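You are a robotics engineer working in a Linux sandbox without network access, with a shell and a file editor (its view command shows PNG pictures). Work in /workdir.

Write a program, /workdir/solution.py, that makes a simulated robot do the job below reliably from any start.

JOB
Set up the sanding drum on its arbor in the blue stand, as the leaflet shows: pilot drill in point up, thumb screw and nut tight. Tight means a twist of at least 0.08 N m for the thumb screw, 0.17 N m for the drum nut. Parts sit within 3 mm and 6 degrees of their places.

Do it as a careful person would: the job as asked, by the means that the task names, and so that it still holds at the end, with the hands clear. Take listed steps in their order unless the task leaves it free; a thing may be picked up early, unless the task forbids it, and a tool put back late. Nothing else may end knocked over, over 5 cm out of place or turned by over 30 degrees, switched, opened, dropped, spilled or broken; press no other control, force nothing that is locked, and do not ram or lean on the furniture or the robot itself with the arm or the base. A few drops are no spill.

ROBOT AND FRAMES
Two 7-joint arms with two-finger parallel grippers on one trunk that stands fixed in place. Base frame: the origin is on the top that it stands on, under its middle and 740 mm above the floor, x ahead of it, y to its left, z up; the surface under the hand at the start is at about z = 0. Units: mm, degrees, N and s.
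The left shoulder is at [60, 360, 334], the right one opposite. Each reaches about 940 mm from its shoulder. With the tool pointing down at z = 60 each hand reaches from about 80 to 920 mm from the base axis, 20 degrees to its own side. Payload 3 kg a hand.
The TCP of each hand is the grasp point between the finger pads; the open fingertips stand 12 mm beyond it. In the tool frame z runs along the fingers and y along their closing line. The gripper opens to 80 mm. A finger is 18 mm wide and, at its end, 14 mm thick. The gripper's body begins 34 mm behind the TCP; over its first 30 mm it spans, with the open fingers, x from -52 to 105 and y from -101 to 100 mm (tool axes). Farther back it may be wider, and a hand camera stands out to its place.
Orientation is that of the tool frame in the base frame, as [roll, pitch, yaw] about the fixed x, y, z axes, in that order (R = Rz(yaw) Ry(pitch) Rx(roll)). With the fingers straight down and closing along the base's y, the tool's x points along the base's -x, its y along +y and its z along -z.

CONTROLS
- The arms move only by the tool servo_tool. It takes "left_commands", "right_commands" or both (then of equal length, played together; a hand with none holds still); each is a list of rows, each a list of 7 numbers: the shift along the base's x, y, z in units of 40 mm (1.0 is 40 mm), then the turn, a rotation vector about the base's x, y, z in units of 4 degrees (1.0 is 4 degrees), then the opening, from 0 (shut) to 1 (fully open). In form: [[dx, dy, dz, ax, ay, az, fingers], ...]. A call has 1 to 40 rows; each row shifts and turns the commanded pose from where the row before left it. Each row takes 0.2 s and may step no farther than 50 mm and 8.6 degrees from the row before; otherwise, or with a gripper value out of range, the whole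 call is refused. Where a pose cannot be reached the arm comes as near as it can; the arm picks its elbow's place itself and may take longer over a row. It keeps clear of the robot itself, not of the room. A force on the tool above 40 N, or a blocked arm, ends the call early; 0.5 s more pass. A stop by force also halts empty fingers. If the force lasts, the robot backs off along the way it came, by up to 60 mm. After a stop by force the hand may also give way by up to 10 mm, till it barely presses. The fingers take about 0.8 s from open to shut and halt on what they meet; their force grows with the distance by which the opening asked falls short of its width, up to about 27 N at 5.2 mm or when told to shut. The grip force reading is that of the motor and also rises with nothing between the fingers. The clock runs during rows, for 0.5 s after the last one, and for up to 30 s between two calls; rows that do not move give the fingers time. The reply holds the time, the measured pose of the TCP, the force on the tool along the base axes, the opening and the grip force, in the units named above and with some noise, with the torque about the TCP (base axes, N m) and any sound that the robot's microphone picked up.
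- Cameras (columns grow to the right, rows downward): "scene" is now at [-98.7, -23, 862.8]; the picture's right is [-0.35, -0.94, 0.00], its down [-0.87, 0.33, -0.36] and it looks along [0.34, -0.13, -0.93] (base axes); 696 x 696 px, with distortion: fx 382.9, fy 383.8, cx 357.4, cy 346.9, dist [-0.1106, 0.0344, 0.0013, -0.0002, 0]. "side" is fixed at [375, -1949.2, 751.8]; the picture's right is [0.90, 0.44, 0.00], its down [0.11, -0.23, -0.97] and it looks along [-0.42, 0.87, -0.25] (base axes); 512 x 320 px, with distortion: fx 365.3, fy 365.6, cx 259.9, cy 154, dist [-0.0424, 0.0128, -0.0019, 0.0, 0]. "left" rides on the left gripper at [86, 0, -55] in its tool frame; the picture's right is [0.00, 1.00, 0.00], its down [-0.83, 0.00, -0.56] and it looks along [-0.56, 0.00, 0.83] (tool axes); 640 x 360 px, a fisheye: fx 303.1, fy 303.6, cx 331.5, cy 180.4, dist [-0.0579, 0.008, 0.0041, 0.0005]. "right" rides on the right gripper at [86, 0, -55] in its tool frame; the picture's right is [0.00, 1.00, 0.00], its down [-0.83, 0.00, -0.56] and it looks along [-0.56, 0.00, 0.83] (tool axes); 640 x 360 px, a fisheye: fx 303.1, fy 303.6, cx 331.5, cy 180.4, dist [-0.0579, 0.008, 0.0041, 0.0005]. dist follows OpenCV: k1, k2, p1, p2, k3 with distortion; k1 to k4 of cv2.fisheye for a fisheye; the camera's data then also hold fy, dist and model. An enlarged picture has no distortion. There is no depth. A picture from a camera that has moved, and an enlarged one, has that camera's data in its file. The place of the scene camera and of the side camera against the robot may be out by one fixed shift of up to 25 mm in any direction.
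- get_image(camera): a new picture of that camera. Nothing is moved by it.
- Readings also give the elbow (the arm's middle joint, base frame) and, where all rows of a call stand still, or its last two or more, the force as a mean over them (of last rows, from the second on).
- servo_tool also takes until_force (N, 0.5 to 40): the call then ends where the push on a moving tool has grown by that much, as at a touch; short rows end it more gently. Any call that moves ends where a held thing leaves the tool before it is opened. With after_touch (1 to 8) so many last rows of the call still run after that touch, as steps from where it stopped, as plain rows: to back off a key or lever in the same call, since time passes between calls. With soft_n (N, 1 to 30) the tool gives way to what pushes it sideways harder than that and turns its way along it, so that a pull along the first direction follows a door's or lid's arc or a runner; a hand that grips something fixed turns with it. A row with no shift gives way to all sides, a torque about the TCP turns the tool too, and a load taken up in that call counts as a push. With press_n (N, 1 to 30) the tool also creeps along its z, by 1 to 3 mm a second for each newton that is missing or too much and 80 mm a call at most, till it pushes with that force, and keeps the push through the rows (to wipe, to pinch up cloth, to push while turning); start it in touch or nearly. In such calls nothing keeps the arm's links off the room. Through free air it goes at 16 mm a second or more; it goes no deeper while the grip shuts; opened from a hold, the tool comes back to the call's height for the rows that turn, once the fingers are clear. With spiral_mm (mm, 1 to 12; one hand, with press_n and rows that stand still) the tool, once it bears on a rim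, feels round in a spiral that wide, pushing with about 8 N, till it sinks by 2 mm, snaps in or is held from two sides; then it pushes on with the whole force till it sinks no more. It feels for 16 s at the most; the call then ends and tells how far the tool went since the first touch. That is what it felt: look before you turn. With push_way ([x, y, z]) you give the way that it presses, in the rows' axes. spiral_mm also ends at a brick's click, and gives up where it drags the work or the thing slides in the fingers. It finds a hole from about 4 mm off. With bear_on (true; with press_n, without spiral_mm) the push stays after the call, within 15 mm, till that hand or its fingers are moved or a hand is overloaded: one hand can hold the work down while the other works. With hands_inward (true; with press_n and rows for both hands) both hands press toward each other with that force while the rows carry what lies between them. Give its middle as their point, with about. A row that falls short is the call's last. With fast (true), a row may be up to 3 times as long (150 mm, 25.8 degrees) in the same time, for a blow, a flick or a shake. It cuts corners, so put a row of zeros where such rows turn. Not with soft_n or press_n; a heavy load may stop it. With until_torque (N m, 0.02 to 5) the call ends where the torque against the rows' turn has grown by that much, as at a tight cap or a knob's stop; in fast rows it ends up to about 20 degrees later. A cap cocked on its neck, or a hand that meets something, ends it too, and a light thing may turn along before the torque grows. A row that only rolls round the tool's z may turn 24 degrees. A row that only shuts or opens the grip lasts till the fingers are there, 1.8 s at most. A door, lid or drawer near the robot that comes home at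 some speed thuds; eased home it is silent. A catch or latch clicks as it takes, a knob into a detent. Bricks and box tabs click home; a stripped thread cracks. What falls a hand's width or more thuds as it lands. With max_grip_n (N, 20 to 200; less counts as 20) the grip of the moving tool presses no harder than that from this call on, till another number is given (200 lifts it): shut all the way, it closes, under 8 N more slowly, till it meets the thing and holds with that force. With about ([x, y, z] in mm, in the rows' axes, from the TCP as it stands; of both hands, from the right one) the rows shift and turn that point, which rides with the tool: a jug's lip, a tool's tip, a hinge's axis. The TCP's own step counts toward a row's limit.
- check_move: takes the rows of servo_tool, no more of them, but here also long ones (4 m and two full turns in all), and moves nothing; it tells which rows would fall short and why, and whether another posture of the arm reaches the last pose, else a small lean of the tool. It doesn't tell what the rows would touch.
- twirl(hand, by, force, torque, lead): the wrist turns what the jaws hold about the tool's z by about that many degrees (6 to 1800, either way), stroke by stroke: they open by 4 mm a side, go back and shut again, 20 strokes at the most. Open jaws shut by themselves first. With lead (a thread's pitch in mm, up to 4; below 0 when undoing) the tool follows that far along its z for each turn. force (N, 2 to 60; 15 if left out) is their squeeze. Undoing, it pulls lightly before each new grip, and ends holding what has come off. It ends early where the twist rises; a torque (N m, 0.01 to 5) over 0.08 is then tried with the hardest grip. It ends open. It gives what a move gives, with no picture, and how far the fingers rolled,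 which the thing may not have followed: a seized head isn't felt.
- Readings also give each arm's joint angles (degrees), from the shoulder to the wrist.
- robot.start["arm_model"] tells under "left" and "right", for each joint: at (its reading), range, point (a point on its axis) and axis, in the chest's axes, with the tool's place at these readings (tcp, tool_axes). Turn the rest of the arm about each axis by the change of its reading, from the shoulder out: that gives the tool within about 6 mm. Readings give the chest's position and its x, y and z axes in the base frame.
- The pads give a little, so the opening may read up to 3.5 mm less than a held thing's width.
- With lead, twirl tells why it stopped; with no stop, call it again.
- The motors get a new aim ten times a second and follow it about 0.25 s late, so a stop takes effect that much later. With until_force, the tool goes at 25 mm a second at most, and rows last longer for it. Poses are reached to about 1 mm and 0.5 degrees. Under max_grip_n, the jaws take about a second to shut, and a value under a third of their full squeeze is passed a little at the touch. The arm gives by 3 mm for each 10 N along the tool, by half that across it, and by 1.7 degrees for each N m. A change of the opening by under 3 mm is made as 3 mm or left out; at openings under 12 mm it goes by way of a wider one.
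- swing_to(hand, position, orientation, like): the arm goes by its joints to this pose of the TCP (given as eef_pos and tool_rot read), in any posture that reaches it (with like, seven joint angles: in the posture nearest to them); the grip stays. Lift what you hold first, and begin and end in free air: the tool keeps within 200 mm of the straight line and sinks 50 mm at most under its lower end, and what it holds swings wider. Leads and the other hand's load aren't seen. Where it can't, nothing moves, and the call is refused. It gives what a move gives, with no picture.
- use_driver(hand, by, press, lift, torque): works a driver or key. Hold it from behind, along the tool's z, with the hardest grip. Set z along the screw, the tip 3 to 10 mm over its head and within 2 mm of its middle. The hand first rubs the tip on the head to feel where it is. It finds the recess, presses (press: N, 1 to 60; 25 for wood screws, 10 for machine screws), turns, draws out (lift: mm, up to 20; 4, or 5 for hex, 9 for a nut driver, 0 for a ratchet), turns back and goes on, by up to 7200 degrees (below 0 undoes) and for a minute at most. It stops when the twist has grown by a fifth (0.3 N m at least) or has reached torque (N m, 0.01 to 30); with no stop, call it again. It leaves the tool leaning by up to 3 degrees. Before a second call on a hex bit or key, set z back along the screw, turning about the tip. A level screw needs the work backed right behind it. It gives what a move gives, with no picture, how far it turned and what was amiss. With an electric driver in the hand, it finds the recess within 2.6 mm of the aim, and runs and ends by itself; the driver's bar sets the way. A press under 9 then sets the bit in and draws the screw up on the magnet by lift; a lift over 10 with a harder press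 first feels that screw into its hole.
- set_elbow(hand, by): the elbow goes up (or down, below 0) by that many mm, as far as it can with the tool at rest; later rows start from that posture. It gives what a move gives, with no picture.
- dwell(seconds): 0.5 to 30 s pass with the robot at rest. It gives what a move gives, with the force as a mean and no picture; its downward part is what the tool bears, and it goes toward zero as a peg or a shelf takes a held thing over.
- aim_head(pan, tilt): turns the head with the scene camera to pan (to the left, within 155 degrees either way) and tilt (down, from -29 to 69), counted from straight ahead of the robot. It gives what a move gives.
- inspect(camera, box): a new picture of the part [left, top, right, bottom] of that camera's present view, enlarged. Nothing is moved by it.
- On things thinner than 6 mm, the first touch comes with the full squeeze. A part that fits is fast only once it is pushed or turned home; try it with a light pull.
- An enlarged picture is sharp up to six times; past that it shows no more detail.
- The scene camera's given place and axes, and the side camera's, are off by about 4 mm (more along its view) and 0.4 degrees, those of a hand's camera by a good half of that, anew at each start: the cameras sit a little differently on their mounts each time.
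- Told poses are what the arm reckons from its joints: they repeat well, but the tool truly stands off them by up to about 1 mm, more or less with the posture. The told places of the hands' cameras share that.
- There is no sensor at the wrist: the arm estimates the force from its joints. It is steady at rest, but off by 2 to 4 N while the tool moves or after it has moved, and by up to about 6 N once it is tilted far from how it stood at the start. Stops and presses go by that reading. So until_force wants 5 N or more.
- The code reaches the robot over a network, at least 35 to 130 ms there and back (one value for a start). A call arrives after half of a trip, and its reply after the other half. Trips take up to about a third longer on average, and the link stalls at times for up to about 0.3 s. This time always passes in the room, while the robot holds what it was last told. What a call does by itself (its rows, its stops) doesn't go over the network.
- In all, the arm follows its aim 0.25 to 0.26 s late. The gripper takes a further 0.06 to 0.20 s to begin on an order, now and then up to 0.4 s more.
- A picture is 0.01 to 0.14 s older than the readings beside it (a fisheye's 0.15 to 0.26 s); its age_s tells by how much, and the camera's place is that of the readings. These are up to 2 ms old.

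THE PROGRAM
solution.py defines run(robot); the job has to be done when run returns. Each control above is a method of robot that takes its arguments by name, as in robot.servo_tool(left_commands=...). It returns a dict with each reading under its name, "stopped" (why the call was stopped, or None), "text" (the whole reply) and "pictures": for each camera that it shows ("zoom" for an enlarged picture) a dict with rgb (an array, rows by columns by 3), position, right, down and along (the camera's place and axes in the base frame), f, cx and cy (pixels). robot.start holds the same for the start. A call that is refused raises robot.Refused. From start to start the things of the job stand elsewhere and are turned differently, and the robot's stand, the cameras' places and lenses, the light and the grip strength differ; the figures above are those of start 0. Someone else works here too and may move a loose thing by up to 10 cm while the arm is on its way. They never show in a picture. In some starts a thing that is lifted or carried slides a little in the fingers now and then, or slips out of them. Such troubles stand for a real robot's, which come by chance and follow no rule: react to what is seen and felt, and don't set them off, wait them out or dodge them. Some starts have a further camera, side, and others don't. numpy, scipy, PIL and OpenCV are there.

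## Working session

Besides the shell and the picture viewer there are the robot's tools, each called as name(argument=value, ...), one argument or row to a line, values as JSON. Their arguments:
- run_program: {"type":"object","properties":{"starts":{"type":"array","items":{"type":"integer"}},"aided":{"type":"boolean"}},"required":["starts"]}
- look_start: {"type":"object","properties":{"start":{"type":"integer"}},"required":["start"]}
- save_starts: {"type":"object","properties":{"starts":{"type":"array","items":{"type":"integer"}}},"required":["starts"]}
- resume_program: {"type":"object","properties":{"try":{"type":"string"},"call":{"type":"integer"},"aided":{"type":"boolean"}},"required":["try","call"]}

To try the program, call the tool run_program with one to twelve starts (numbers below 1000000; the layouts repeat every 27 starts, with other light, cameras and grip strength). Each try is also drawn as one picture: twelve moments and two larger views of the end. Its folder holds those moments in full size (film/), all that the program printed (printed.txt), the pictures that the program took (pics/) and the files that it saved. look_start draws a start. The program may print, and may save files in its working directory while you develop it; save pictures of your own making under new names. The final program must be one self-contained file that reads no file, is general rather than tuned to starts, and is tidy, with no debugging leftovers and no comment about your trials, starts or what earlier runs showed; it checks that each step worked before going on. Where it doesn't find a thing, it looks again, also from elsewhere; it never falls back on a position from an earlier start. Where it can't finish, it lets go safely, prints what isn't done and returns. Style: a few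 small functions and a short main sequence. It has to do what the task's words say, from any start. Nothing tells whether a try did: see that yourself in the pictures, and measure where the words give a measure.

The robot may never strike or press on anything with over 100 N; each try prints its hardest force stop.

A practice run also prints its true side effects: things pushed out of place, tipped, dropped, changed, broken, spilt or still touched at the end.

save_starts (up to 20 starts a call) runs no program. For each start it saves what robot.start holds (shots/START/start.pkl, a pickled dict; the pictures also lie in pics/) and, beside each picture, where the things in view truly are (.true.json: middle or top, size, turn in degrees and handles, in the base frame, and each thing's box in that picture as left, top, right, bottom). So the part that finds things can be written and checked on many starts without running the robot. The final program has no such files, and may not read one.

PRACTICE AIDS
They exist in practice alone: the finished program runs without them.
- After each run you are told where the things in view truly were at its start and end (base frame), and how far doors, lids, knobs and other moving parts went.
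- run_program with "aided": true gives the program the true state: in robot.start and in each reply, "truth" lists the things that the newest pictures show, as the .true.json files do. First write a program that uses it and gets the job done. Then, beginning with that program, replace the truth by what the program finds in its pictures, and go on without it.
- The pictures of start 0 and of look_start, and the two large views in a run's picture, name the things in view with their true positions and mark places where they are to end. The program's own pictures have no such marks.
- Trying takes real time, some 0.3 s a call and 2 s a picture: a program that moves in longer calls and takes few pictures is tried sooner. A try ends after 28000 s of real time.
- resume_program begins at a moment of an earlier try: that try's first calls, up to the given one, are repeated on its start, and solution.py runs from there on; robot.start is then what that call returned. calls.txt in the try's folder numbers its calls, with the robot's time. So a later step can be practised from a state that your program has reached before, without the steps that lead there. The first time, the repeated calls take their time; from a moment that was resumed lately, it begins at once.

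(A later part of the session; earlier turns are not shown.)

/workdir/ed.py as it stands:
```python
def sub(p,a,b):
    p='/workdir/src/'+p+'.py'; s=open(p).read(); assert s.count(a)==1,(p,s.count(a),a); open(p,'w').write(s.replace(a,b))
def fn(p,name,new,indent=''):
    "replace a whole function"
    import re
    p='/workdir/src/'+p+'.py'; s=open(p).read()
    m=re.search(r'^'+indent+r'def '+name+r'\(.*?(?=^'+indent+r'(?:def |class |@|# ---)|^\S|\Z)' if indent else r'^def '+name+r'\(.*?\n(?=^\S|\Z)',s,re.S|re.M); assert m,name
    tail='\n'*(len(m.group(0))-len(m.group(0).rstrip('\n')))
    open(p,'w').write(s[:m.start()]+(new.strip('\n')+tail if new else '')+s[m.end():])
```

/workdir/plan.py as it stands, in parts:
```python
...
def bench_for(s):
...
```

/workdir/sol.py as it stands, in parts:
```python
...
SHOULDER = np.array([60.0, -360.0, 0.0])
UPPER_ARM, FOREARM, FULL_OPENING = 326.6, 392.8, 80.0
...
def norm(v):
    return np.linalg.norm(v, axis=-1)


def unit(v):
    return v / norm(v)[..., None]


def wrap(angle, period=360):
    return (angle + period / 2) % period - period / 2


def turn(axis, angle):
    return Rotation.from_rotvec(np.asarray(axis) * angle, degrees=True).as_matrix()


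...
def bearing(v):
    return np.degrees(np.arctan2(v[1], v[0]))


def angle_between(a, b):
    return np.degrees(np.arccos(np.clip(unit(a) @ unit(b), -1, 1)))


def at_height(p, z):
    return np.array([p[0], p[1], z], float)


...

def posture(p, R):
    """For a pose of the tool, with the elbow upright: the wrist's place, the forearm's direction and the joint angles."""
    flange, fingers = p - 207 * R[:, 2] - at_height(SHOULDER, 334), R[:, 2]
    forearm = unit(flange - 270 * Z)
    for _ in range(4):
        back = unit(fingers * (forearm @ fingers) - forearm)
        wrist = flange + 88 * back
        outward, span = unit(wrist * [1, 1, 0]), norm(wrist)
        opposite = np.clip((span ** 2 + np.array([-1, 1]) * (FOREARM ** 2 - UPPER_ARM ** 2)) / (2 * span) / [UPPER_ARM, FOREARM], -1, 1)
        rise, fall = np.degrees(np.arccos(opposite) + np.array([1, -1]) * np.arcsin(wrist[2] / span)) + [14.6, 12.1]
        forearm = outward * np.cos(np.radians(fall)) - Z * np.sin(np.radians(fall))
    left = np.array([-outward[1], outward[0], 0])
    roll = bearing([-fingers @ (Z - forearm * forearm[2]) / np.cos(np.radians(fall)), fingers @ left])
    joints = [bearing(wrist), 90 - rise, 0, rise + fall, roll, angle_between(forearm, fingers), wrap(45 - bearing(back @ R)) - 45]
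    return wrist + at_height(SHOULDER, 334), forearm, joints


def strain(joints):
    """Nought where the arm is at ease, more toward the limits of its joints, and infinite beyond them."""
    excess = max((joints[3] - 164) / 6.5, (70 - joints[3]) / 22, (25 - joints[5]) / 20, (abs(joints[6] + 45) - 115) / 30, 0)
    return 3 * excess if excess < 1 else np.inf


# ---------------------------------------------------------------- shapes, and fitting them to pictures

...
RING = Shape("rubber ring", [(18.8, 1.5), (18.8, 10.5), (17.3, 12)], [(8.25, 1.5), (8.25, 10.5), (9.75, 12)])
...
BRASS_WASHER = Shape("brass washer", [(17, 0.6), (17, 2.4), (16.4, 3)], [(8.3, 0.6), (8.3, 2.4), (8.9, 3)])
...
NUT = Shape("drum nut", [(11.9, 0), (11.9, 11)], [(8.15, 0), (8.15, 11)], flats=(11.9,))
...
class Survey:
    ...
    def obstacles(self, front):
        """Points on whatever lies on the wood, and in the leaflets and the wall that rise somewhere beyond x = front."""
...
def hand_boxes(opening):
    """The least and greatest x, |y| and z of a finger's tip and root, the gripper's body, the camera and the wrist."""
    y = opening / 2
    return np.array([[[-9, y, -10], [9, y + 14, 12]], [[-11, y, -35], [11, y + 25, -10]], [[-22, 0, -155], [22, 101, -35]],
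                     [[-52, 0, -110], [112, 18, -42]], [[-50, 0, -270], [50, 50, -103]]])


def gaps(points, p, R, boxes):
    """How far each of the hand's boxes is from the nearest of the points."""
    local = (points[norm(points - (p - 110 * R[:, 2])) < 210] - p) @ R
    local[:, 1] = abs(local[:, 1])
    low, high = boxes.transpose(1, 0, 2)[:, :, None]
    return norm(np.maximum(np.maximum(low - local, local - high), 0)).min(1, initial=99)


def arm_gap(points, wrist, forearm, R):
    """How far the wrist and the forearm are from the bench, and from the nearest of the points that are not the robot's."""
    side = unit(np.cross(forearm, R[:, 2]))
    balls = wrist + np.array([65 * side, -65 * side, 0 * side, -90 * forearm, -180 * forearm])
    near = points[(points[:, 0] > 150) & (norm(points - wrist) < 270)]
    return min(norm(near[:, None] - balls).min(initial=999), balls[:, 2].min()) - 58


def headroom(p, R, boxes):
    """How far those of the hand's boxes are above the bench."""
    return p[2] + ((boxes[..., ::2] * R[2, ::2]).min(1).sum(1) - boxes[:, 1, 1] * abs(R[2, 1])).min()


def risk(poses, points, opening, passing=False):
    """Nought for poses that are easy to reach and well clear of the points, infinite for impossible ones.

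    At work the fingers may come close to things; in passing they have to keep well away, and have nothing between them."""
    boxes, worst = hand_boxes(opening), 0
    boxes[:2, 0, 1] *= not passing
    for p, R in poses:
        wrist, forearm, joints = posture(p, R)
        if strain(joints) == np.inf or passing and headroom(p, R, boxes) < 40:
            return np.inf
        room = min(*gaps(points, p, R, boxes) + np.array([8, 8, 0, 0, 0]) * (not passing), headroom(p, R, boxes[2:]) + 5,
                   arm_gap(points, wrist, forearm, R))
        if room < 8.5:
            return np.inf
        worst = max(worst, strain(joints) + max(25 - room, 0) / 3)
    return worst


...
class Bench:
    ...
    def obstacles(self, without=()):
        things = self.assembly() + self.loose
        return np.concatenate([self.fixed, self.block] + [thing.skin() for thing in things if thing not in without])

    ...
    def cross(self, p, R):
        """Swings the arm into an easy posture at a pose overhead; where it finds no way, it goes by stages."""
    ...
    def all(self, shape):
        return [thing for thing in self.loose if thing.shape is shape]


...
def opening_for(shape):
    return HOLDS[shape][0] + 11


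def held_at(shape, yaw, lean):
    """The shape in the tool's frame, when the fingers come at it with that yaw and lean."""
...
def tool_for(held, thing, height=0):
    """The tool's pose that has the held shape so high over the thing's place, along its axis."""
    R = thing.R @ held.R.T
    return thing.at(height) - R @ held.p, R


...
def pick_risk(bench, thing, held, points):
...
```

```bash
cd /workdir && cat > diag.py <<'EOF'
from plan import *
def diag(s,sh,xy,b=None,roll=(0,)):
    b=b or bench_for(s); S=b.stand; t=min(b.all(sh),key=lambda o:norm((o.p-S.p)[:2]-xy)); b.loose=[t]
    P=b.obstacles([t]); rows=[]; o=opening_for(sh); B=hand_boxes(o)
    for lean in (0,10,-10,-20,15,20,25,30,35,40,45,50,55):
        for yaw in range(0,360,5):
          for ro in roll:
            h=held_at(sh,yaw,lean); p,R=tool_for(h,t); R=R@turn(X,ro); g=gaps(P,p,R,B)+[8,8,0,0,0]; w,f,j=posture(p,R); r=np.r_[g,headroom(p,R,B[2:])+5,arm_gap(P,w,f,R)]
            rows.append((min(r.min()-8.5,(170.5-j[3])*3,j[5]-5,(145-abs(j[6]+45))),lean,yaw,ro,r.round(),np.round(j),round(pick_risk(b,t,h,P),1)))
    print(s,sh.name,t.p,'n ok',sum(r[-1]<99 for r in rows))
    for r in sorted(rows,key=lambda r:-r[0])[:3]: print('   ',round(r[0],1),*r[1:])
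if __name__=='__main__':
  for a in [(13,RING,(-106,69)),(4,NUT,(80,6)),(14,RING,(-133,-209)),(7,RING,(-58,-161)),(4,BRASS_WASHER,(-4,44))]: diag(*a); diag(*a,roll=(-12,12))
EOF
python3 diag.py
```

```text
13 rubber ring [ 249. -266.    0.] n ok 6
    10.0 15 280 0 [ 47.  49.  25.  46.  32.  48. 125.] [ 32.  13.   0. 167. 113.  15. -10.] inf
    10.0 15 285 0 [ 44.  45.  29.  48.  29.  48. 128.] [ 32.  13.   0. 167. 108.  15. -12.] inf
    10.0 15 290 0 [ 41.  41.  26.  48.  26.  48. 132.] [ 33.  13.   0. 167. 103.  15. -13.] inf
13 rubber ring [ 249. -266.    0.] n ok 12
    10.7 10 215 -12 [ 59.  62.  28.  30.  34.  30. 115.] [  22.   13.    0.  167. -143.   16.  -49.] inf
    10.7 10 325 -12 [ 35.  29.  31.  44.  49.  30. 120.] [ 32.  13.   0. 167. 118.  16. -57.] inf
    10.7 10 195 12 [ 49.  51.  46.  47.  34.  30. 107.] [ 31.  13.   0. 167. 145.  16.  49.] inf
4 drum nut [385. -79.   0.] n ok 0
    -1.6 -10 40 0 [42. 36.  7. 12. 24. 43. 19.] [  41.   34.    0.  121.   -0.   15. -180.] inf
    -2.1 15 220 0 [42. 36.  6.  7. 18. 49. 35.] [ 41.  31.   0. 126.  -1.   8.   0.] inf
    -2.3 -10 35 0 [44. 38.  8.  6. 24. 43. 15.] [  40.   34.    0.  122.   -3.   15. -182.] inf
4 drum nut [385. -79.   0.] n ok 0
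    2.4 0 315 -12 [40. 34. 12. 11. 20. 33. 29.] [ 41.  33.   0. 123.   4.  12. -90.] inf
    0.3 -10 335 12 [47. 41.  9. 14. 31. 31. 78.] [ 42.  24.   0. 141. -34.  26. 100.] inf
    -0.5 0 130 12 [38. 31.  8. 11. 20. 33. 24.] [ 41.  33.   0. 123.  -1.  12.  90.] inf
14 rubber ring [ 172. -294.    0.] n ok 22
    0.8 -10 210 0 [52. 54. 38.  9. 22. 42. 91.] [ 31.  23.   0. 161.   2.   6.   2.] inf
    0.7 -10 205 0 [51. 53. 38.  9. 22. 42. 82.] [ 36.  23.   0. 162.  19.   6.  23.] inf
    0.3 50 5 0 [ 38.  53.  56.  11.  90.   9. 119.] [ 20.  19.   0. 166.  16.  45.  -2.] 6.4
14 rubber ring [ 172. -294.    0.] n ok 44
    3.0 45 65 -12 [ 34.  47.  47.  14.  62.  11. 140.] [ 37.  17.   0. 168. -12.  41. -10.] inf
    3.0 45 70 -12 [ 32.  43.  41.  16.  60.  11. 140.] [ 39.  17.   0. 169. -15.  41. -10.] inf
    3.0 45 75 -12 [ 29.  39.  34.  19.  56.  11. 139.] [ 41.  17.   0. 169. -19.  41.  -9.] inf
7 rubber ring [ 197. -346.    0.] n ok 35
    5.8 45 5 0 [ 59.  73.  38.  14.  89.  15. 101.] [  6.  16.   0. 168.   1.  41.  -0.] 5.2
    5.4 45 10 0 [57. 71. 31. 14. 82. 15. 98.] [  7.  16.   0. 168.  -3.  41.   0.] 5.3
    5.1 45 0 0 [ 57.  71.  43.  14.  96.  15. 105.] [  4.  16.   0. 168.   4.  41.  -0.] 5.4
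7 rubber ring [ 197. -346.    0.] n ok 70
    3.0 45 5 -12 [ 55.  70.  49.  14.  99.  11. 116.] [ -1.  17.   0. 167.  12.  42. -13.] 5.2
    3.0 45 5 12 [55. 70. 14. 14. 65. 11. 91.] [ 12.  17.   0. 167. -11.  42.  13.] 5.2
    3.0 45 355 12 [58. 72. 28. 16. 79. 11. 96.] [  8.  17.   0. 167.  -4.  43.  12.] 5.9
4 brass washer [301.  -41.   11.5] n ok 26
    11.2 45 80 0 [ 23.  37.  20.  21.  30.  25. 111.] [ 59.  33.   0. 123. -16.  68.  -9.] 1.8
    6.7 40 85 0 [ 25.  36.  30.  15.  40.  31. 125.] [ 59.  30.   0. 128. -19.  61. -11.] 3.3
    6.6 40 80 0 [ 23.  35.  25.  15.  40.  31. 118.] [ 58.  31.   0. 127. -16.  62.  -9.] 3.3
4 brass washer [301.  -41.   11.5] n ok 52
    11.6 45 90 -12 [23. 38. 29. 20. 35. 21. 99.] [ 58.  35.   0. 121. -12.  70. -19.] inf
    11.3 45 85 -12 [21. 36. 24. 20. 37. 21. 91.] [ 57.  35.   0. 120.  -9.  71. -17.] 3.3
    9.9 45 80 -12 [19. 34. 20. 18. 41. 21. 83.] [ 56.  35.   0. 119.  -6.  71. -15.] 1.8
```

```bash
cd /workdir && cat > /tmp/e5.py <<'EOF'
import sys; sys.path.insert(0,'/workdir')
from ed import *
fn('a_base','posture','''
def posture(p, R):
    """For a pose of the tool, with the elbow upright: the wrist's place, the forearm's direction and the joint angles.

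    Where the forearm is steep the arm swivels its elbow rather than its wrist, so the wrist is taken to hang as at 55 degrees."""
    flange, fingers = p - 207 * R[:, 2] - at_height(SHOULDER, 334), R[:, 2]
    slope = unit(flange - 270 * Z)
    for _ in range(3):
        back = unit(fingers * (slope @ fingers) - slope)
        wrist = flange + 88 * back
        outward, span = unit(wrist * [1, 1, 0]), norm(wrist)
        cosines = (span ** 2 + np.array([-1, 1]) * (FOREARM ** 2 - UPPER_ARM ** 2)) / (2 * span) / [UPPER_ARM, FOREARM]
        rise, fall = np.degrees(np.arccos(np.clip(cosines, -1, 1)) + np.array([1, -1]) * np.arcsin(wrist[2] / span)) + [14.6, 12.1]
        forearm, slope = (outward * np.cos(angle) - Z * np.sin(angle) for angle in np.radians([fall, min(fall, 55)]))
    roll = bearing([fingers @ unit(slope * slope[2] - Z), fingers @ [-outward[1], outward[0], 0]])
    joints = [bearing(wrist), 90 - rise, 0, rise + fall, roll, angle_between(slope, fingers), wrap(45 - bearing(back @ R)) - 45]
    return wrist + at_height(SHOULDER, 334), forearm, joints
''')
fn('a_base','strain','''
def strain(joints):
    """Nought where the arm is at ease, more toward the limits of its joints, and infinite beyond them."""
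    *_, elbow, roll, bend, spin = joints
    excess = max((elbow - 164) / 6.5, (70 - elbow) / 22, (abs(roll) - 110) / 30, (20 - bend) / 12, (abs(spin + 45) - 115) / 30, 0)
    return 3 * excess if excess < 1 else np.inf
''')
sub('d_bench',"side = unit(np.cross(forearm, R[:, 2]))","side = unit(np.cross(p - wrist, R[:, 2]))")
sub('d_bench',"def arm_gap(points, wrist, forearm, R):","def arm_gap(points, p, R, wrist, forearm):")
sub('d_bench',"arm_gap(points, wrist, forearm, R))","arm_gap(points, p, R, wrist, forearm))")
EOF
python3 /tmp/e5.py; sed -i 's/arm_gap(P,w,f,R)/arm_gap(P,p,R,w,f)/; s/; diag(\*a,roll=(-12,12))//' diag.py; python3 diag.py;  (python3 plan.py 0 1 2 3 4 5 6 7 8 > o1.txt 2>&1 &  python3 plan.py 9 10 11 12 13 14 15 16 > o2.txt 2>&1; wait); cat o1.txt o2.txt
```

```text
13 rubber ring [ 249. -266.    0.] n ok 5
    2.8 35 85 0 [ 53.  36.  15.  11.  39.  27. 140.] [ 44.  14.   0. 169. -25.  65. -24.] 6.8
    2.2 40 85 0 [ 53.  34.  11.  11.  30.  21. 144.] [ 46.  16.   0. 166. -25.  70. -22.] 5.7
    1.7 35 90 0 [ 50.  33.  12.  18.  39.  27. 143.] [ 45.  14.   0. 170. -27.  64. -27.] 6.9
4 drum nut [385. -79.   0.] n ok 1
    1.9 -10 330 0 [46. 40. 13. 10. 24. 43. 71.] [ 43.  24.   0. 149. -18.  33.  87.] 6.6
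    -1.6 -10 40 0 [42. 36.  7. 12. 24. 43. 70.] [ 41.  25.   0. 153.  -0.  25.   1.] inf
    -2.1 15 220 0 [42. 36.  6.  7. 18. 49. 67.] [  41.   27.    0.  155.   -1.   20. -179.] inf
14 rubber ring [ 172. -294.    0.] n ok 21
    0.3 50 5 0 [ 38.  53.  56.  11.  90.   9. 134.] [ 17.  19.   0. 166.   9.  84.   7.] 6.5
    0.3 50 355 0 [ 32.  44.  45.  12.  81.   9. 150.] [ 11.  19.   0. 168.  12.  84.   9.] 7.0
    0.3 50 50 0 [ 39.  53.  57.  11.  43.   9. 122.] [ 41.  19.   0. 166.  -7.  85.  -5.] 6.3
7 rubber ring [ 197. -346.    0.] n ok 33
    5.8 45 5 0 [ 59.  73.  38.  14.  89.  15. 102.] [  5.  16.   0. 168.   0.  80.   0.] 5.2
    5.4 45 10 0 [57. 71. 31. 14. 82. 15. 96.] [  8.  16.   0. 168.  -1.  80.  -1.] 5.4
    5.1 45 0 0 [ 57.  71.  43.  14.  96.  15. 108.] [  3.  16.   0. 168.   2.  80.   2.] 5.5
4 brass washer [301.  -41.   11.5] n ok 26
    11.2 45 80 0 [ 23.  37.  20.  21.  30.  25. 117.] [ 60.  33.   0. 123. -14.  79. -12.] 1.8
    6.7 40 85 0 [ 25.  36.  30.  15.  40.  31. 127.] [ 60.  30.   0. 128. -16.  73. -15.] 3.3
    6.6 40 80 0 [ 23.  35.  25.  15.  40.  31. 124.] [ 59.  31.   0. 127. -14.  74. -12.] 3.3
0 [ 355. -135.] arb 0/0; drill 0/0; ring 13/40[-59 -83]>10/20; screw 5/0 8
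1 [305. -85.] arb 0/0; drill 0/0; ring 15/40[-119 -115]>9/30; screw 7/0 7
2 [ 355. -135.] arb 1/0; drill 0/0; screw 5/0 8
3 [ 355. -335.] arb 8/30; drill 4/10; ring 16/40[-141   37]>15/40; screw 9/10 9
4 [305. -85.] arb 0/0; drill 0/0; ring 16/45[ -79 -109]>8/20; washer --[-4 44]>15/40; screw 11/0; nut --[80  6]>9/10 12
5 [ 355. -135.] arb 0/0; drill 0/0; screw 6/0 6
6 [ 355. -335.] arb 8/30; drill 4/10; ring 16/45[-275 -172]>19/45; sleeve 14/45[-122   48]>16/40; screw 9/10 10
7 [ 255. -185.] arb 6/20; drill 6/20; ring 17/45[ -58 -161]>21/45; washer 13/30[-118  250]>2/0; screw -- 7
8 [355. -85.] arb 7/0; drill 0/0; screw 8/10 6
9 [305. -85.] arb 0/0; drill 0/0; ring 16/45[-52 -85]>10/20; screw 12/10 7
10 [255. -85.] arb 2/0; drill 1/0; ring --[-188   -4]>17/40; sleeve --[-192  -93]>14/50; screw --; nut --[-98  -5]>6/10 11
11 [ 305. -385.] arb 8/30; drill 8/30; screw 15/40 6
12 [305. -85.] arb 0/0; drill 0/0; screw 6/0 6
13 [ 355. -335.] arb 6/10; drill 4/10; ring --[-106   69]>--; screw 11/10 8
14 [305. -85.] arb 0/0; drill 0/0; ring 19/50[-133 -209]>24/50; screw 7/0; nut 17/40[-127 -135]>14/40 13
15 [ 355. -135.] arb 0/0; drill 0/0; screw 7/10; nut 14/20[-42  78]>5/0 8
16 [355. -85.] arb 0/0; drill 0/0; screw 6/0 6
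```

```bash
cd /workdir && wc -l src/*.py && cat src/a_base.py
```

```text
  216 src/a_base.py
  173 src/b_shapes.py
  125 src/c_survey.py
  225 src/d_bench.py
  245 src/e_handling.py
  324 src/f_steps.py
 1308 total
"""Set up the sanding drum on its arbor in the blue stand. Lengths in mm, angles in degrees, base frame."""
from contextlib import suppress
from copy import copy
from dataclasses import dataclass, field
from itertools import cycle, product

import cv2
import numpy as np
from scipy.ndimage import gaussian_filter1d, maximum_filter, minimum_filter
from scipy.spatial import cKDTree
from scipy.spatial.transform import Rotation

X, Y, Z = np.eye(3)
SHOULDER = np.array([60.0, -360.0, 0.0])
UPPER_ARM, FOREARM, FULL_OPENING = 326.6, 392.8, 80.0


class Failed(Exception):
    """A step did not work."""


def log(*a): pass


# ---------------------------------------------------------------- geometry

def norm(v):
    return np.linalg.norm(v, axis=-1)


def unit(v):
    return v / norm(v)[..., None]


def wrap(angle, period=360):
    return (angle + period / 2) % period - period / 2


def turn(axis, angle):
    return Rotation.from_rotvec(np.asarray(axis) * angle, degrees=True).as_matrix()


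def rotvec(matrix):
    return Rotation.from_matrix(matrix).as_rotvec(degrees=True)


def down(yaw, lean=0):
    """Fingers down, camera behind them as seen along yaw; lean swings the fingers toward the camera's side."""
    return turn(Z, yaw) @ np.diag([-1.0, 1, -1]) @ turn(Y, lean)


def bearing(v):
    return np.degrees(np.arctan2(v[1], v[0]))


def angle_between(a, b):
    return np.degrees(np.arccos(np.clip(unit(a) @ unit(b), -1, 1)))


def at_height(p, z):
    return np.array([p[0], p[1], z], float)


# ---------------------------------------------------------------- the working hand and its camera

class View:
    """An enlarged picture with its pinhole camera."""

    def __init__(self, picture, tool, mount):
        self.tool, self.f, self.middle = tool, picture["f"], np.array([picture["cx"], picture["cy"]])
        self.told_origin = np.array(picture["position"], float)
        self.told_axes = Rotation.from_matrix(np.array([picture[k] for k in ("right", "down", "along")]).T).as_matrix()
        self.rgb, self.fields = np.asarray(picture["rgb"], np.uint8), {}
        self.correct(mount)
        log('view', self)

    def correct(self, mount):
        """mount: the shift and the turn of the camera on its mount, in the tool's axes."""
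        self.origin = self.told_origin + self.tool @ mount[:3]
        self.axes = turn(self.tool @ mount[3:], 1) @ self.told_axes

    def edges(self, blur, power):
        if power not in self.fields:
            self.fields[power] = edge_field(self.rgb, power)
        return cv2.GaussianBlur(self.fields[power], (0, 0), max(blur, 0.3))

    def pixels(self, points):
        p = (points - self.origin) @ self.axes
        return self.middle + self.f * p[..., :2] / np.maximum(p[..., 2:], 1)

    def shows(self, points, margin=2):
        uv = self.pixels(points)
        return ((uv > margin) & (uv < np.array(self.rgb.shape[1::-1]) - 1 - margin)).all(-1)


class Hand:
    """The right hand: p, R and width are its latest readings, held is what it holds, in the tool's frame."""

    def __init__(self, robot):
        self.robot, self.opening, self.mount = robot, FULL_OPENING, np.zeros(6)
        self.held = self.seen = self.origin = None
        self.note(robot.dwell(seconds=0.5))
        self.lens = robot.get_image(camera="right")["pictures"]["right"]
        self.eye = (np.array(self.lens["position"]) - self.p) @ self.R
        self.eye_axes = self.R.T @ np.array([self.lens[k] for k in ("right", "down", "along")]).T

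    def note(self, reply):
        self.p, self.R = pose_in(reply, "right")
        self.width, self.torque = reply["right_grip_width"], np.array(reply["right_ft_torque"])
        log('reply', reply)
        return reply["stopped"]

    def play(self, steps, rest=2, start=None, **options):
        """Runs through poses and openings, and stands for so many rows; tells why it was stopped, if it was."""
        rows, pose = [], start or (self.p, self.R)
        for step in (*steps, *[None] * rest):
            if np.isscalar(step):
                self.opening = min(step, FULL_OPENING)
            before, pose = pose, step if isinstance(step, tuple) else pose
            rows += rows_through([before, pose], self.opening)
        for first in range(0, len(rows), 40):
            stopped = self.note(self.robot.servo_tool(right_commands=rows[first:first + 40], **options))
            if stopped:
                log('stopped', stopped[:75], self.p)
                return stopped

    def move(self, p, R=None, step=40, **options):
        return self.play(line((self.p, self.R), (p, self.R if R is None else R), step), **options)

    def is_at(self, p, R, slack):
        return norm(self.p - p) < slack and norm(rotvec(R @ self.R.T)) < slack

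    def settle(self, p, R):
        """Makes up for the joints' friction with a few small corrections."""
        for _ in range(4):
            if not self.is_at(p, R, 0.3):
                self.move(p, R, step=15)
        if not self.is_at(p, R, 1.5):
            raise Failed("the arm does not reach its aim")

    def feel_to(self, p, R=None, force=8):
        """Goes slowly straight to p, or till it touches something; tells how far short it ended."""
        way = unit(p - self.p + 1e-6)
        near = p - way * min(8, norm(p - self.p))
        R = self.R if R is None else R
        self.play(line((self.p, self.R), (near, R), 4) + line((near, R), (p, R), 2), until_force=force)
        return (p - self.p) @ way

    def grip(self, opening, force=200):
        self.play([opening], max_grip_n=force)

    def enlarge(self, middle, corners):
        """An enlarged picture of a box, whose corners are given in focal lengths from its middle pixel."""
        size = np.tile(self.lens["rgb"].shape[1::-1], 2)
        box = np.clip(np.tile(middle, 2) + self.lens["f"] * np.array(corners), 0, size)
        picture = self.robot.inspect(camera="right", box=[int(x) for x in box])["pictures"]["zoom"]
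        return View(picture, self.R, self.mount)

    def look(self, point, radius):
        """An enlarged picture of what lies within the radius of the point."""
        p, lens = ((point - self.p) @ self.R - self.eye) @ self.eye_axes, self.lens
        matrix = np.array([[lens["f"], 0, lens["cx"]], [0, lens["fy"], lens["cy"]], [0, 0, 1]])
        middle = cv2.fisheye.distortPoints((p[:2] / p[2]).reshape(1, 1, 2), matrix, np.array(lens["dist"], float))[0, 0]
        half = np.clip(radius / norm(p), 0.17, 0.5)
        middle = np.clip(middle, half * lens["f"], np.array(lens["rgb"].shape[1::-1]) - half * lens["f"])
        return self.enlarge(middle, [-half, -half, half, half])


def pose_in(reply, side):
    return np.array(reply[side + "_eef_pos"], float), Rotation.from_euler("xyz", reply[side + "_tool_rot"], degrees=True).as_matrix()


def line(start, end, step=40, angle=8):
    """Poses along the straight way from one pose to another."""
    (p0, R0), (p1, R1) = start, end
    w = rotvec(R1 @ R0.T)
    n = int(max(norm(p1 - p0) / step, norm(w) / angle)) + 1
    return [(p0 + (p1 - p0) * k / n, turn(w, k / n) @ R0) for k in range(1, n + 1)]


def through(corners, step=40):
    return [pose for start, end in zip(corners, corners[1:]) for pose in line(start, end, step, min(step / 4, 8))]


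def rows_through(poses, opening):
    return [np.r_[(p1 - p0) / 40, rotvec(R1 @ R0.T) / 4, opening / FULL_OPENING].tolist() for (p0, R0), (p1, R1) in zip(poses, poses[1:])]


def swing(robot, side, p, R, like):
    angles = Rotation.from_matrix(R).as_euler("xyz", degrees=True)
    return robot.swing_to(hand=side, position=p.tolist(), orientation=angles.tolist(), like=[float(x) for x in like])


def posture(p, R):
    """For a pose of the tool, with the elbow upright: the wrist's place, the forearm's direction and the joint angles.

    Where the forearm is steep the arm swivels its elbow rather than its wrist, so the wrist is taken to hang as at 55 degrees."""
    flange, fingers = p - 207 * R[:, 2] - at_height(SHOULDER, 334), R[:, 2]
    slope = unit(flange - 270 * Z)
    for _ in range(3):
        back = unit(fingers * (slope @ fingers) - slope)
        wrist = flange + 88 * back
        outward, span = unit(wrist * [1, 1, 0]), norm(wrist)
        cosines = (span ** 2 + np.array([-1, 1]) * (FOREARM ** 2 - UPPER_ARM ** 2)) / (2 * span) / [UPPER_ARM, FOREARM]
        rise, fall = np.degrees(np.arccos(np.clip(cosines, -1, 1)) + np.array([1, -1]) * np.arcsin(wrist[2] / span)) + [14.6, 12.1]
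        forearm, slope = (outward * np.cos(angle) - Z * np.sin(angle) for angle in np.radians([fall, min(fall, 55)]))
    roll = bearing([fingers @ unit(slope * slope[2] - Z), fingers @ [-outward[1], outward[0], 0]])
    joints = [bearing(wrist), 90 - rise, 0, rise + fall, roll, angle_between(slope, fingers), wrap(45 - bearing(back @ R)) - 45]
    return wrist + at_height(SHOULDER, 334), forearm, joints


def strain(joints):
    """Nought where the arm is at ease, more toward the limits of its joints, and infinite beyond them."""
    *_, elbow, roll, bend, spin = joints
    excess = max((elbow - 164) / 6.5, (70 - elbow) / 22, (abs(roll) - 110) / 30, (20 - bend) / 12, (abs(spin + 45) - 115) / 30, 0)
    return 3 * excess if excess < 1 else np.inf
```

```bash
cd /workdir && cat src/b_shapes.py src/c_survey.py
```

```text
# ---------------------------------------------------------------- shapes, and fitting them to pictures

class Shape:
    """A turned part: the corners (radius, height) of its outside and of its bore; radii named in flats are hexagons."""

    def __init__(self, name, outside, bore=(), flats=()):
        self.name, self.outside, self.bore, self.flats = name, np.array(outside, float), np.reshape(bore, (-1, 2)), flats
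        self.radius, self.height = self.outside.max(0)
        self.size = max(self.radius, np.ptp(self.outside[:, 1]) / 2)

    def rim(self, radius, z):
        count = 6 * max(3, int(radius / 2))
        angle = (np.arange(count) + 0.5) * 2 * np.pi / count + np.pi / 6
        normal = np.round(angle * 3 / np.pi) * np.pi / 3 if radius in self.flats else angle
        reach = radius / np.cos(angle - normal)
        return np.c_[reach * np.cos(angle), reach * np.sin(angle), 0 * angle + z, -np.sin(normal), np.cos(normal), 0 * angle]

    def contains(self, points):
        r, z = norm(points[..., :2]), points[..., 2]
        across = r * np.cos(wrap(np.arctan2(points[..., 1], points[..., 0]), np.pi / 3))
        inside = (z > self.outside[0, 1]) & (z < self.height)
        for corners, sign in ((self.outside, 1), (self.bore, -1)):
            if len(corners):
                wall = np.interp(z, corners[:, 1], corners[:, 0], left=-1)
                inside &= sign * (wall - (across if corners[-1, 0] in self.flats else r)) > 0.03
        return inside

    def outline(self, eye):
        """Points and directions of the edges that an eye sees, all in the shape's own frame."""
        edges = [self.rim(*corner) for corner in (*self.outside, *self.bore)]
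        for (radius, bottom), (next_radius, top) in zip(self.outside, self.outside[1:]):
            if radius == next_radius and radius not in self.flats and norm(eye[:2]) > 2 * radius:
                for side in (-1, 1):
                    angle = np.arctan2(eye[1], eye[0]) + side * np.arccos(radius / norm(eye[:2]))
                    heights = np.arange(bottom + 1, top, 2 * norm(eye) / norm(eye[:2]))
                    edges += [[[radius * np.cos(angle), radius * np.sin(angle), z, 0, 0, 1]] for z in heights]
        edges = np.concatenate(edges)
        rays = edges[:, None, :3] + unit(eye - edges[:, None, :3]) * np.geomspace(0.4, 90, 26)[:, None]
        seen = ~self.contains(rays).any(1)
        return edges[seen, :3], edges[seen, 3:]


STAND = Shape("stand", [(16.8, 14), (16.8, 84.6), (16.4, 85)], [(5.7, 50), (5.7, 83.8), (6.9, 85)], flats=(5.7, 6.9))
ARBOR = Shape("sanding arbor", [(13, 30), (13, 55), (16.5, 55), (16.5, 58.3), (8, 58.5), (8, 108.4), (6.5, 110)],
              [(3.3, 34), (3.3, 108.4), (4.8, 110)])
SPINDLE = Shape("spindle", [(8, 100), (8, 108.4), (6.5, 110)], [(3.3, 100), (3.3, 108.4), (4.8, 110)])
SIDE_HOLE = Shape("side hole", [(5.2, 13), (5.2, 13.6)], [(3.2, 13.4)])
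DRILL = Shape("pilot drill", [(2.9, 0), (2.9, 106.5)])
DRILL_END = Shape("pilot drill", [(2.9, 77), (2.9, 106.5)])
SCREW = Shape("thumb screw", [(8.85, 14.1), (8.85, 23.3), (8.3, 24)])
WIDE_WASHER = Shape("wide washer", [(23.4, 0.6), (23.4, 2.4), (22.8, 3)], [(8.3, 0.6), (8.3, 2.4), (8.9, 3)])
RING = Shape("rubber ring", [(18.8, 1.5), (18.8, 10.5), (17.3, 12)], [(8.25, 1.5), (8.25, 10.5), (9.75, 12)])
SLEEVE = Shape("sanding sleeve", [(21.5, 0), (21.5, 36)], [(19.3, 0), (19.3, 36)])
BRASS_WASHER = Shape("brass washer", [(17, 0.6), (17, 2.4), (16.4, 3)], [(8.3, 0.6), (8.3, 2.4), (8.9, 3)])
DRUM = Shape("drum", [(23.4, 30), (23.4, 98), (8, 98), (8, 110), (3, 110), (3, 144)])
FINGERTIPS = Shape("fingertips", [(12, 0), (12, 1)])
NUT = Shape("drum nut", [(11.9, 0), (11.9, 11)], [(8.15, 0), (8.15, 11)], flats=(11.9,))


@dataclass(eq=False)
class Thing:
    """A shape with the middle of its bottom at p and its axes R; match tells how well its outline was seen."""
    shape: Shape
    p: np.ndarray
    R: np.ndarray = field(default_factory=lambda: np.eye(3))
    match: float = 0.0

    def at(self, height):
        return self.p + height * self.R[:, 2]

    def spun(self, angle):
        return Thing(self.shape, self.p, self.R @ turn(Z, angle), self.match)

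    def moved(self, p, R=np.eye(3)):
        """The same thing as seen from outside the frame (p, R) that it is given in."""
        return Thing(self.shape, p + R @ self.p, R @ self.R, self.match)

    def within(self, p, R):
        """The same thing as seen in the frame (p, R)."""
        return self.moved(-p @ R, R.T)

    def skin(self):
        """Points all over its side."""
        radii, heights = self.shape.outside.T
        levels = np.linspace(heights[0], heights[-1], int(np.ptp(heights) / 6) + 2)
        rims = [self.shape.rim(np.interp(z, heights, radii), z)[:, :3] for z in levels]
        return self.p + np.concatenate(rims) @ self.R.T

    @property
    def tilt(self):
        return angle_between(self.R[:, 2], Z)


def edge_field(rgb, power):
    """Each pixel's edge direction as a doubled angle; power 1 makes all clear edges count alike."""
    lab = cv2.GaussianBlur(cv2.cvtColor(rgb.astype(np.float32) / 255, cv2.COLOR_RGB2Lab), (0, 0), 1.1) * np.float32([1, 1.5, 1.5])
    gx, gy = cv2.Sobel(lab, -1, 1, 0) / 8, cv2.Sobel(lab, -1, 0, 1) / 8
    energy = (gx * gx + gy * gy).sum(-1)
    floor = np.float32(max(6 * np.median(energy), 0.15))
    return np.dstack([(gx * gx - gy * gy).sum(-1), 2 * (gx * gy).sum(-1)]) / ((energy + floor) ** np.float32(power))[..., None]


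def agreement(thing, view, blur, power):
    """A function that rates shifts and turns of a thing by how well its outline then lies on the view's edges."""
    top = thing.at(thing.shape.height)
    edges = view.edges(blur * view.f / max((top - view.origin) @ view.axes[:, 2], 30), power)
    points, along = thing.shape.outline((view.origin - thing.p) @ thing.R)
    points, along = (points - thing.shape.height * Z) @ thing.R.T, along @ thing.R.T
    seen = view.shows(top + points)
    pairs = np.concatenate([points[seen], points[seen] + 0.1 * along[seen]])

    def rate(changes):
        if not seen.any():
            return np.zeros(len(changes))
        turns = Rotation.from_rotvec(changes[:, 3:], degrees=True).as_matrix()
        uv, ahead = np.split(view.pixels(top + changes[:, None, :3] + pairs @ turns.transpose(0, 2, 1)), 2, 1)
        du, dv = np.moveaxis(ahead - uv, -1, 0)
        cos, sin = np.moveaxis(cv2.remap(edges, uv.astype(np.float32), None, cv2.INTER_LINEAR), -1, 0)
        return ((cos * (dv * dv - du * du) - 2 * sin * du * dv) / (du * du + dv * dv + 1e-12)).sum(1)
    return rate, seen.sum()


def fit(thing, views, spread, axes=np.eye(3)):
    """The pose nearby at which the outline agrees best with the views; spread is the doubt along and about the axes."""
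    random, height = np.random.default_rng(0), thing.shape.height
    scale = np.kron(np.eye(2), axes) * spread
    mean, cov, seen = np.zeros(6), np.eye(6), thing
    for stage, blur in enumerate((1.2, 0.5, 0.2)):
        rates, origin = [agreement(seen, view, blur, 0.75 if stage else 1)[0] for view in views], mean
        for count in (200 if stage else 600, 200, 200, 200):
            tries = np.clip(random.multivariate_normal(mean, cov, count), -4, 4)
            rating = sum((rate((tries - origin) @ scale.T) for rate in rates), np.zeros(count))
            best = tries[np.argsort(0.007 * rating.max() * norm(tries * np.sign(spread)) ** 2 - rating)[:20]]
            mean, cov = best.mean(0), 1.3 * np.cov(best.T) + 0.08 * cov
        shift, angles = np.split(scale @ mean, 2)
        R = turn(angles, 1) @ thing.R
        seen = Thing(thing.shape, thing.at(height) + shift - height * R[:, 2], R)
        cov = 3 * cov + 0.002 * np.eye(6)
    seen.match = match(seen, views)
    return seen


def refit(thing, views):
    """Fits a thing that is known to a few millimetres; washers may lie aslant, and the nut any way round."""
    tilt, spin, tries = 1 if thing.shape.height > 15 else 6, 0, [thing]
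    if thing.shape is NUT:
        spin, tries = 8, [thing.spun(angle) for angle in (0, 20, 40)]
    elif thing.shape.height < 5 and match(thing, views, 0.6) < 0.7:
        tries += [Thing(thing.shape, at_height(thing.p, 8), turn(axis, 20)) for axis in (X, Y, -X, -Y)]
    best = max((fit(one, views, [2, 2, 3 * (thing.shape is not DRILL), tilt, tilt, spin]) for one in tries), key=lambda one: one.match)
    if spin:
        best.match = min(best.match, 5 * (best.match - match(best.spun(30), views)))
    return best


def match(thing, views, blur=0.2):
    rated = [agreement(thing, view, blur, 1) for view in views]
    return sum(rate(np.zeros((1, 6)))[0] for rate, _ in rated) / max(sum(count for _, count in rated), 20)


def camera_mount(views, stands):
    """The camera's error on its mount and the stand's place that explain where each view shows the stand."""
    rows = [np.diag([0.3, 0.3, 0.3, 3, 3, 3, 0, 0, 0])]
    values = [np.zeros(9)]
    for view, stand in zip(views, stands):
        top = stand.at(STAND.height)
        sight = unit(top - view.origin)
        weight = (np.eye(3) - 0.99 * np.outer(sight, sight)) / 0.15
        swing = np.radians(np.cross(view.tool.T, top - view.origin).T)
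        rows.append(weight @ np.c_[-view.tool, -swing, np.diag([1, 1, 0])])
        values.append(weight @ (top - STAND.height * Z))
    solution = np.linalg.lstsq(np.concatenate(rows), np.concatenate(values), rcond=None)[0]
    return solution[:6], solution[6:]
# ---------------------------------------------------------------- finding things on the bench

BENCH = np.stack(np.meshgrid(np.arange(-60.0, 800), np.arange(-800.0, 400), indexing="ij"), -1)

# For each shape: the circles (radius, height) that show from above, a circle on its face, and that face's least and
# greatest brightness, redness and yellowness against the bench.
STEEL, DARK = ([-0.6, -0.2, -0.25], [1, -0.02, -0.02]), ([-1.2, -0.2, -0.28], [-0.05, -0.02, -0.04])
DRILL_IN_BLOCK = 4
BRASS = [-0.5, -0.15, 0.1], [1, 0.25, 0.9]
LOOKS = {STAND: ([(16.8, 85), (6, 85)], (12, 85), ([-0.6, -0.6, -0.6], [0.5, -0.17, -0.2])),
         ARBOR: ([(16.5, 58), (7.8, 109), (3.8, 109)], (13, 58), DARK),
         SCREW: ([(8.8, 24)], (5, 24), BRASS),
         WIDE_WASHER: ([(23.2, 3), (8.6, 3)], (16, 3), STEEL),
         RING: ([(18.8, 10), (18.8, 3), (8.3, 10)], (14, 12), DARK),
         SLEEVE: ([(21.5, 36), (19.3, 36)], (20.4, 36), ([-1, 0.05, -0.15], [0.2, 0.7, 0.12])),
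         BRASS_WASHER: ([(16.8, 3), (8.6, 3)], (12.7, 3), BRASS),
         NUT: ([(12.4, 10), (8.2, 10)], (10, 11), STEEL)}


def colours(rgb):
    """Log brightness, redness and yellowness."""
    r, g, b = np.moveaxis(np.log(rgb.astype(np.float32) + 4), -1, 0)
    return np.stack([(r + g + b) / 3, r - g, g - b], -1)


def rod_contrast(places, heights, view):
    """How much an upright rod of the drill's thickness at each place stands out from what is on both sides of it."""
    across = unit(np.cross(np.pad(places - view.origin[:2], [(0, 0), (0, 1)]), Z))[:, None]
    axes = np.pad(places, [(0, 0), (0, 1)])[:, None] + np.outer(heights, Z)
    picture = colours(cv2.blur(view.rgb, (3, 3))) * np.float32([0.3, 1, 1])
    left, *middle, right = (cv2.remap(picture, view.pixels(axes + offset * across).astype(np.float32), None, cv2.INTER_LINEAR,
                                      borderMode=cv2.BORDER_REPLICATE) for offset in (-4.5, -1.3, 1.3, 4.5))
    agreed = ((middle[0] - left) * (middle[1] - right)).sum(-1)
    return np.sqrt(np.maximum(agreed, 0)).clip(0, 0.3).mean(1)


def drill_near(point, views):
    """The upright rod that shows best within a hand's width of the point."""
    places = point[:2] + np.mgrid[-70:71:1.0, -70:71:1.0].reshape(2, -1).T
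    contrast = np.prod([rod_contrast(places, range(40, 105, 4), view) for view in views], 0)
    log('rod', np.sqrt(contrast.max()), np.sqrt(contrast[norm(places - places[contrast.argmax()]) > 10].max()))
    return refit(Thing(DRILL, at_height(places[contrast.argmax()], DRILL_IN_BLOCK)), views)


def laid_flat(views, z):
    """For each view: the part of the bench's grid that it covers at height z, its picture there, and where it holds."""
    plane = np.dstack([BENCH, np.full(BENCH.shape[:2], z)])
    for view in views:
        cells = 20 * np.argwhere(view.shows(plane[::20, ::20]))
        if len(cells):
            part = tuple(slice(max(low - 20, 0), high + 20) for low, high in zip(cells.min(0), cells.max(0)))
            uv = view.pixels(plane[part]).astype(np.float32)
            yield part, cv2.remap(view.rgb, uv, None, cv2.INTER_LINEAR, borderMode=cv2.BORDER_REPLICATE), view.shows(plane[part])


def mosaic(views, z, measure, depth):
    total = np.zeros((*BENCH.shape[:2], depth + 1), np.float32)
    for part, rgb, seen in laid_flat(views, z):
        total[part] += np.dstack([measure(rgb), seen]) * seen[..., None]
    return total[..., :-1] / np.maximum(total[..., -1:], 1)


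def opened(mask, size):
    return maximum_filter(minimum_filter(mask, size), size)


def columns(cells, height):
    """Points that fill upright columns from their tops down."""
    tops = np.c_[cells, height + np.zeros(len(cells))]
    return np.concatenate([tops[tops[:, 2] >= drop] - drop * Z for drop in range(0, 500, 25)])


class Survey:
    """Pictures of the bench from above, and the search for things in them."""

    def __init__(self, views):
        self.views, self.layers = views, {}
        self.wood = np.median(mosaic(views, 0, colours, 3)[180:460, 400:900], (0, 1))

    def circles(self, radius, z):
        """How well a level circle at this height fits round each cell."""
        if z not in self.layers:
            self.layers[z] = mosaic(self.views, z, lambda rgb: edge_field(rgb, 1), 2)
        v, u = np.mgrid[-30:31, -30:31]
        band, angle = np.exp(-0.5 * ((np.hypot(u, v) - radius) / 0.8) ** 2), 2 * np.arctan2(v, u)
        return sum(cv2.filter2D(self.layers[z][..., k], -1, band * wave(angle) / band.sum()) for k, wave in enumerate((np.cos, np.sin)))

    def off_colour(self, thing):
        """How far the thing's face is from its shape's colour, in the view where it is nearest."""
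        _, face, (low, high) = LOOKS[thing.shape]
        points, misses = thing.p + thing.shape.rim(*face)[:, :3] @ thing.R.T, [9]
        for view in self.views:
            if view.shows(points).all():
                u, v = view.pixels(points).round().astype(int).T
                colour = colours(view.rgb[v, u]) - self.wood
                misses.append(np.percentile(norm((colour - np.clip(colour, low, high)) * [0.3, 1, 1]), 60))
        return min(misses)

    def showing(self, thing):
        return [view for view in self.views if view.shows(thing.at(thing.shape.height), 15)]

    def search(self, shape, floors):
        """The places that look most like the shape, each fitted and rated."""
        scores = np.array([np.mean([self.circles(r, floor + z) for r, z in LOOKS[shape][0]], 0) for floor in floors])
        best, found = scores.max(0), []
        cells = np.argwhere((best == maximum_filter(best, 17)) & (best > 0.15))
        for i, j in cells[np.argsort(-best[tuple(cells.T)])[:25]]:
            thing = Thing(shape, at_height(BENCH[i, j], floors[scores[:, i, j].argmax()]))
            if len(found) < 6 and self.off_colour(thing) < 0.2:
                thing = refit(thing, self.showing(thing))
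                thing.match -= 2 * self.off_colour(thing)
                found.append(thing)
        return found

    def obstacles(self, front):
        """Points on whatever lies on the wood, and in the leaflets and the wall that rise somewhere beyond x = front."""
        wood, x = np.zeros(BENCH.shape[:2], bool), BENCH[..., 0]
        for part, rgb, seen in laid_flat(self.views, 0):
            wood[part] |= seen & (norm((colours(cv2.blur(rgb, (3, 3))) - self.wood)[..., 1:]) < 0.075)
        low = opened(~wood, 5)
        wood = opened(~low, 21)
        height = np.minimum(2 * np.maximum.accumulate(opened(~wood & (x > front), (35, 75))).cumsum(0), 270)
        height[x > x[opened(wood, 61)].max()] = 475
        tall = (height > 0) & (BENCH % 15 == 0).all(-1)
        return columns(BENCH[low & (BENCH % 4 == 0).all(-1)], 12), columns(BENCH[tall], height[tall])
```

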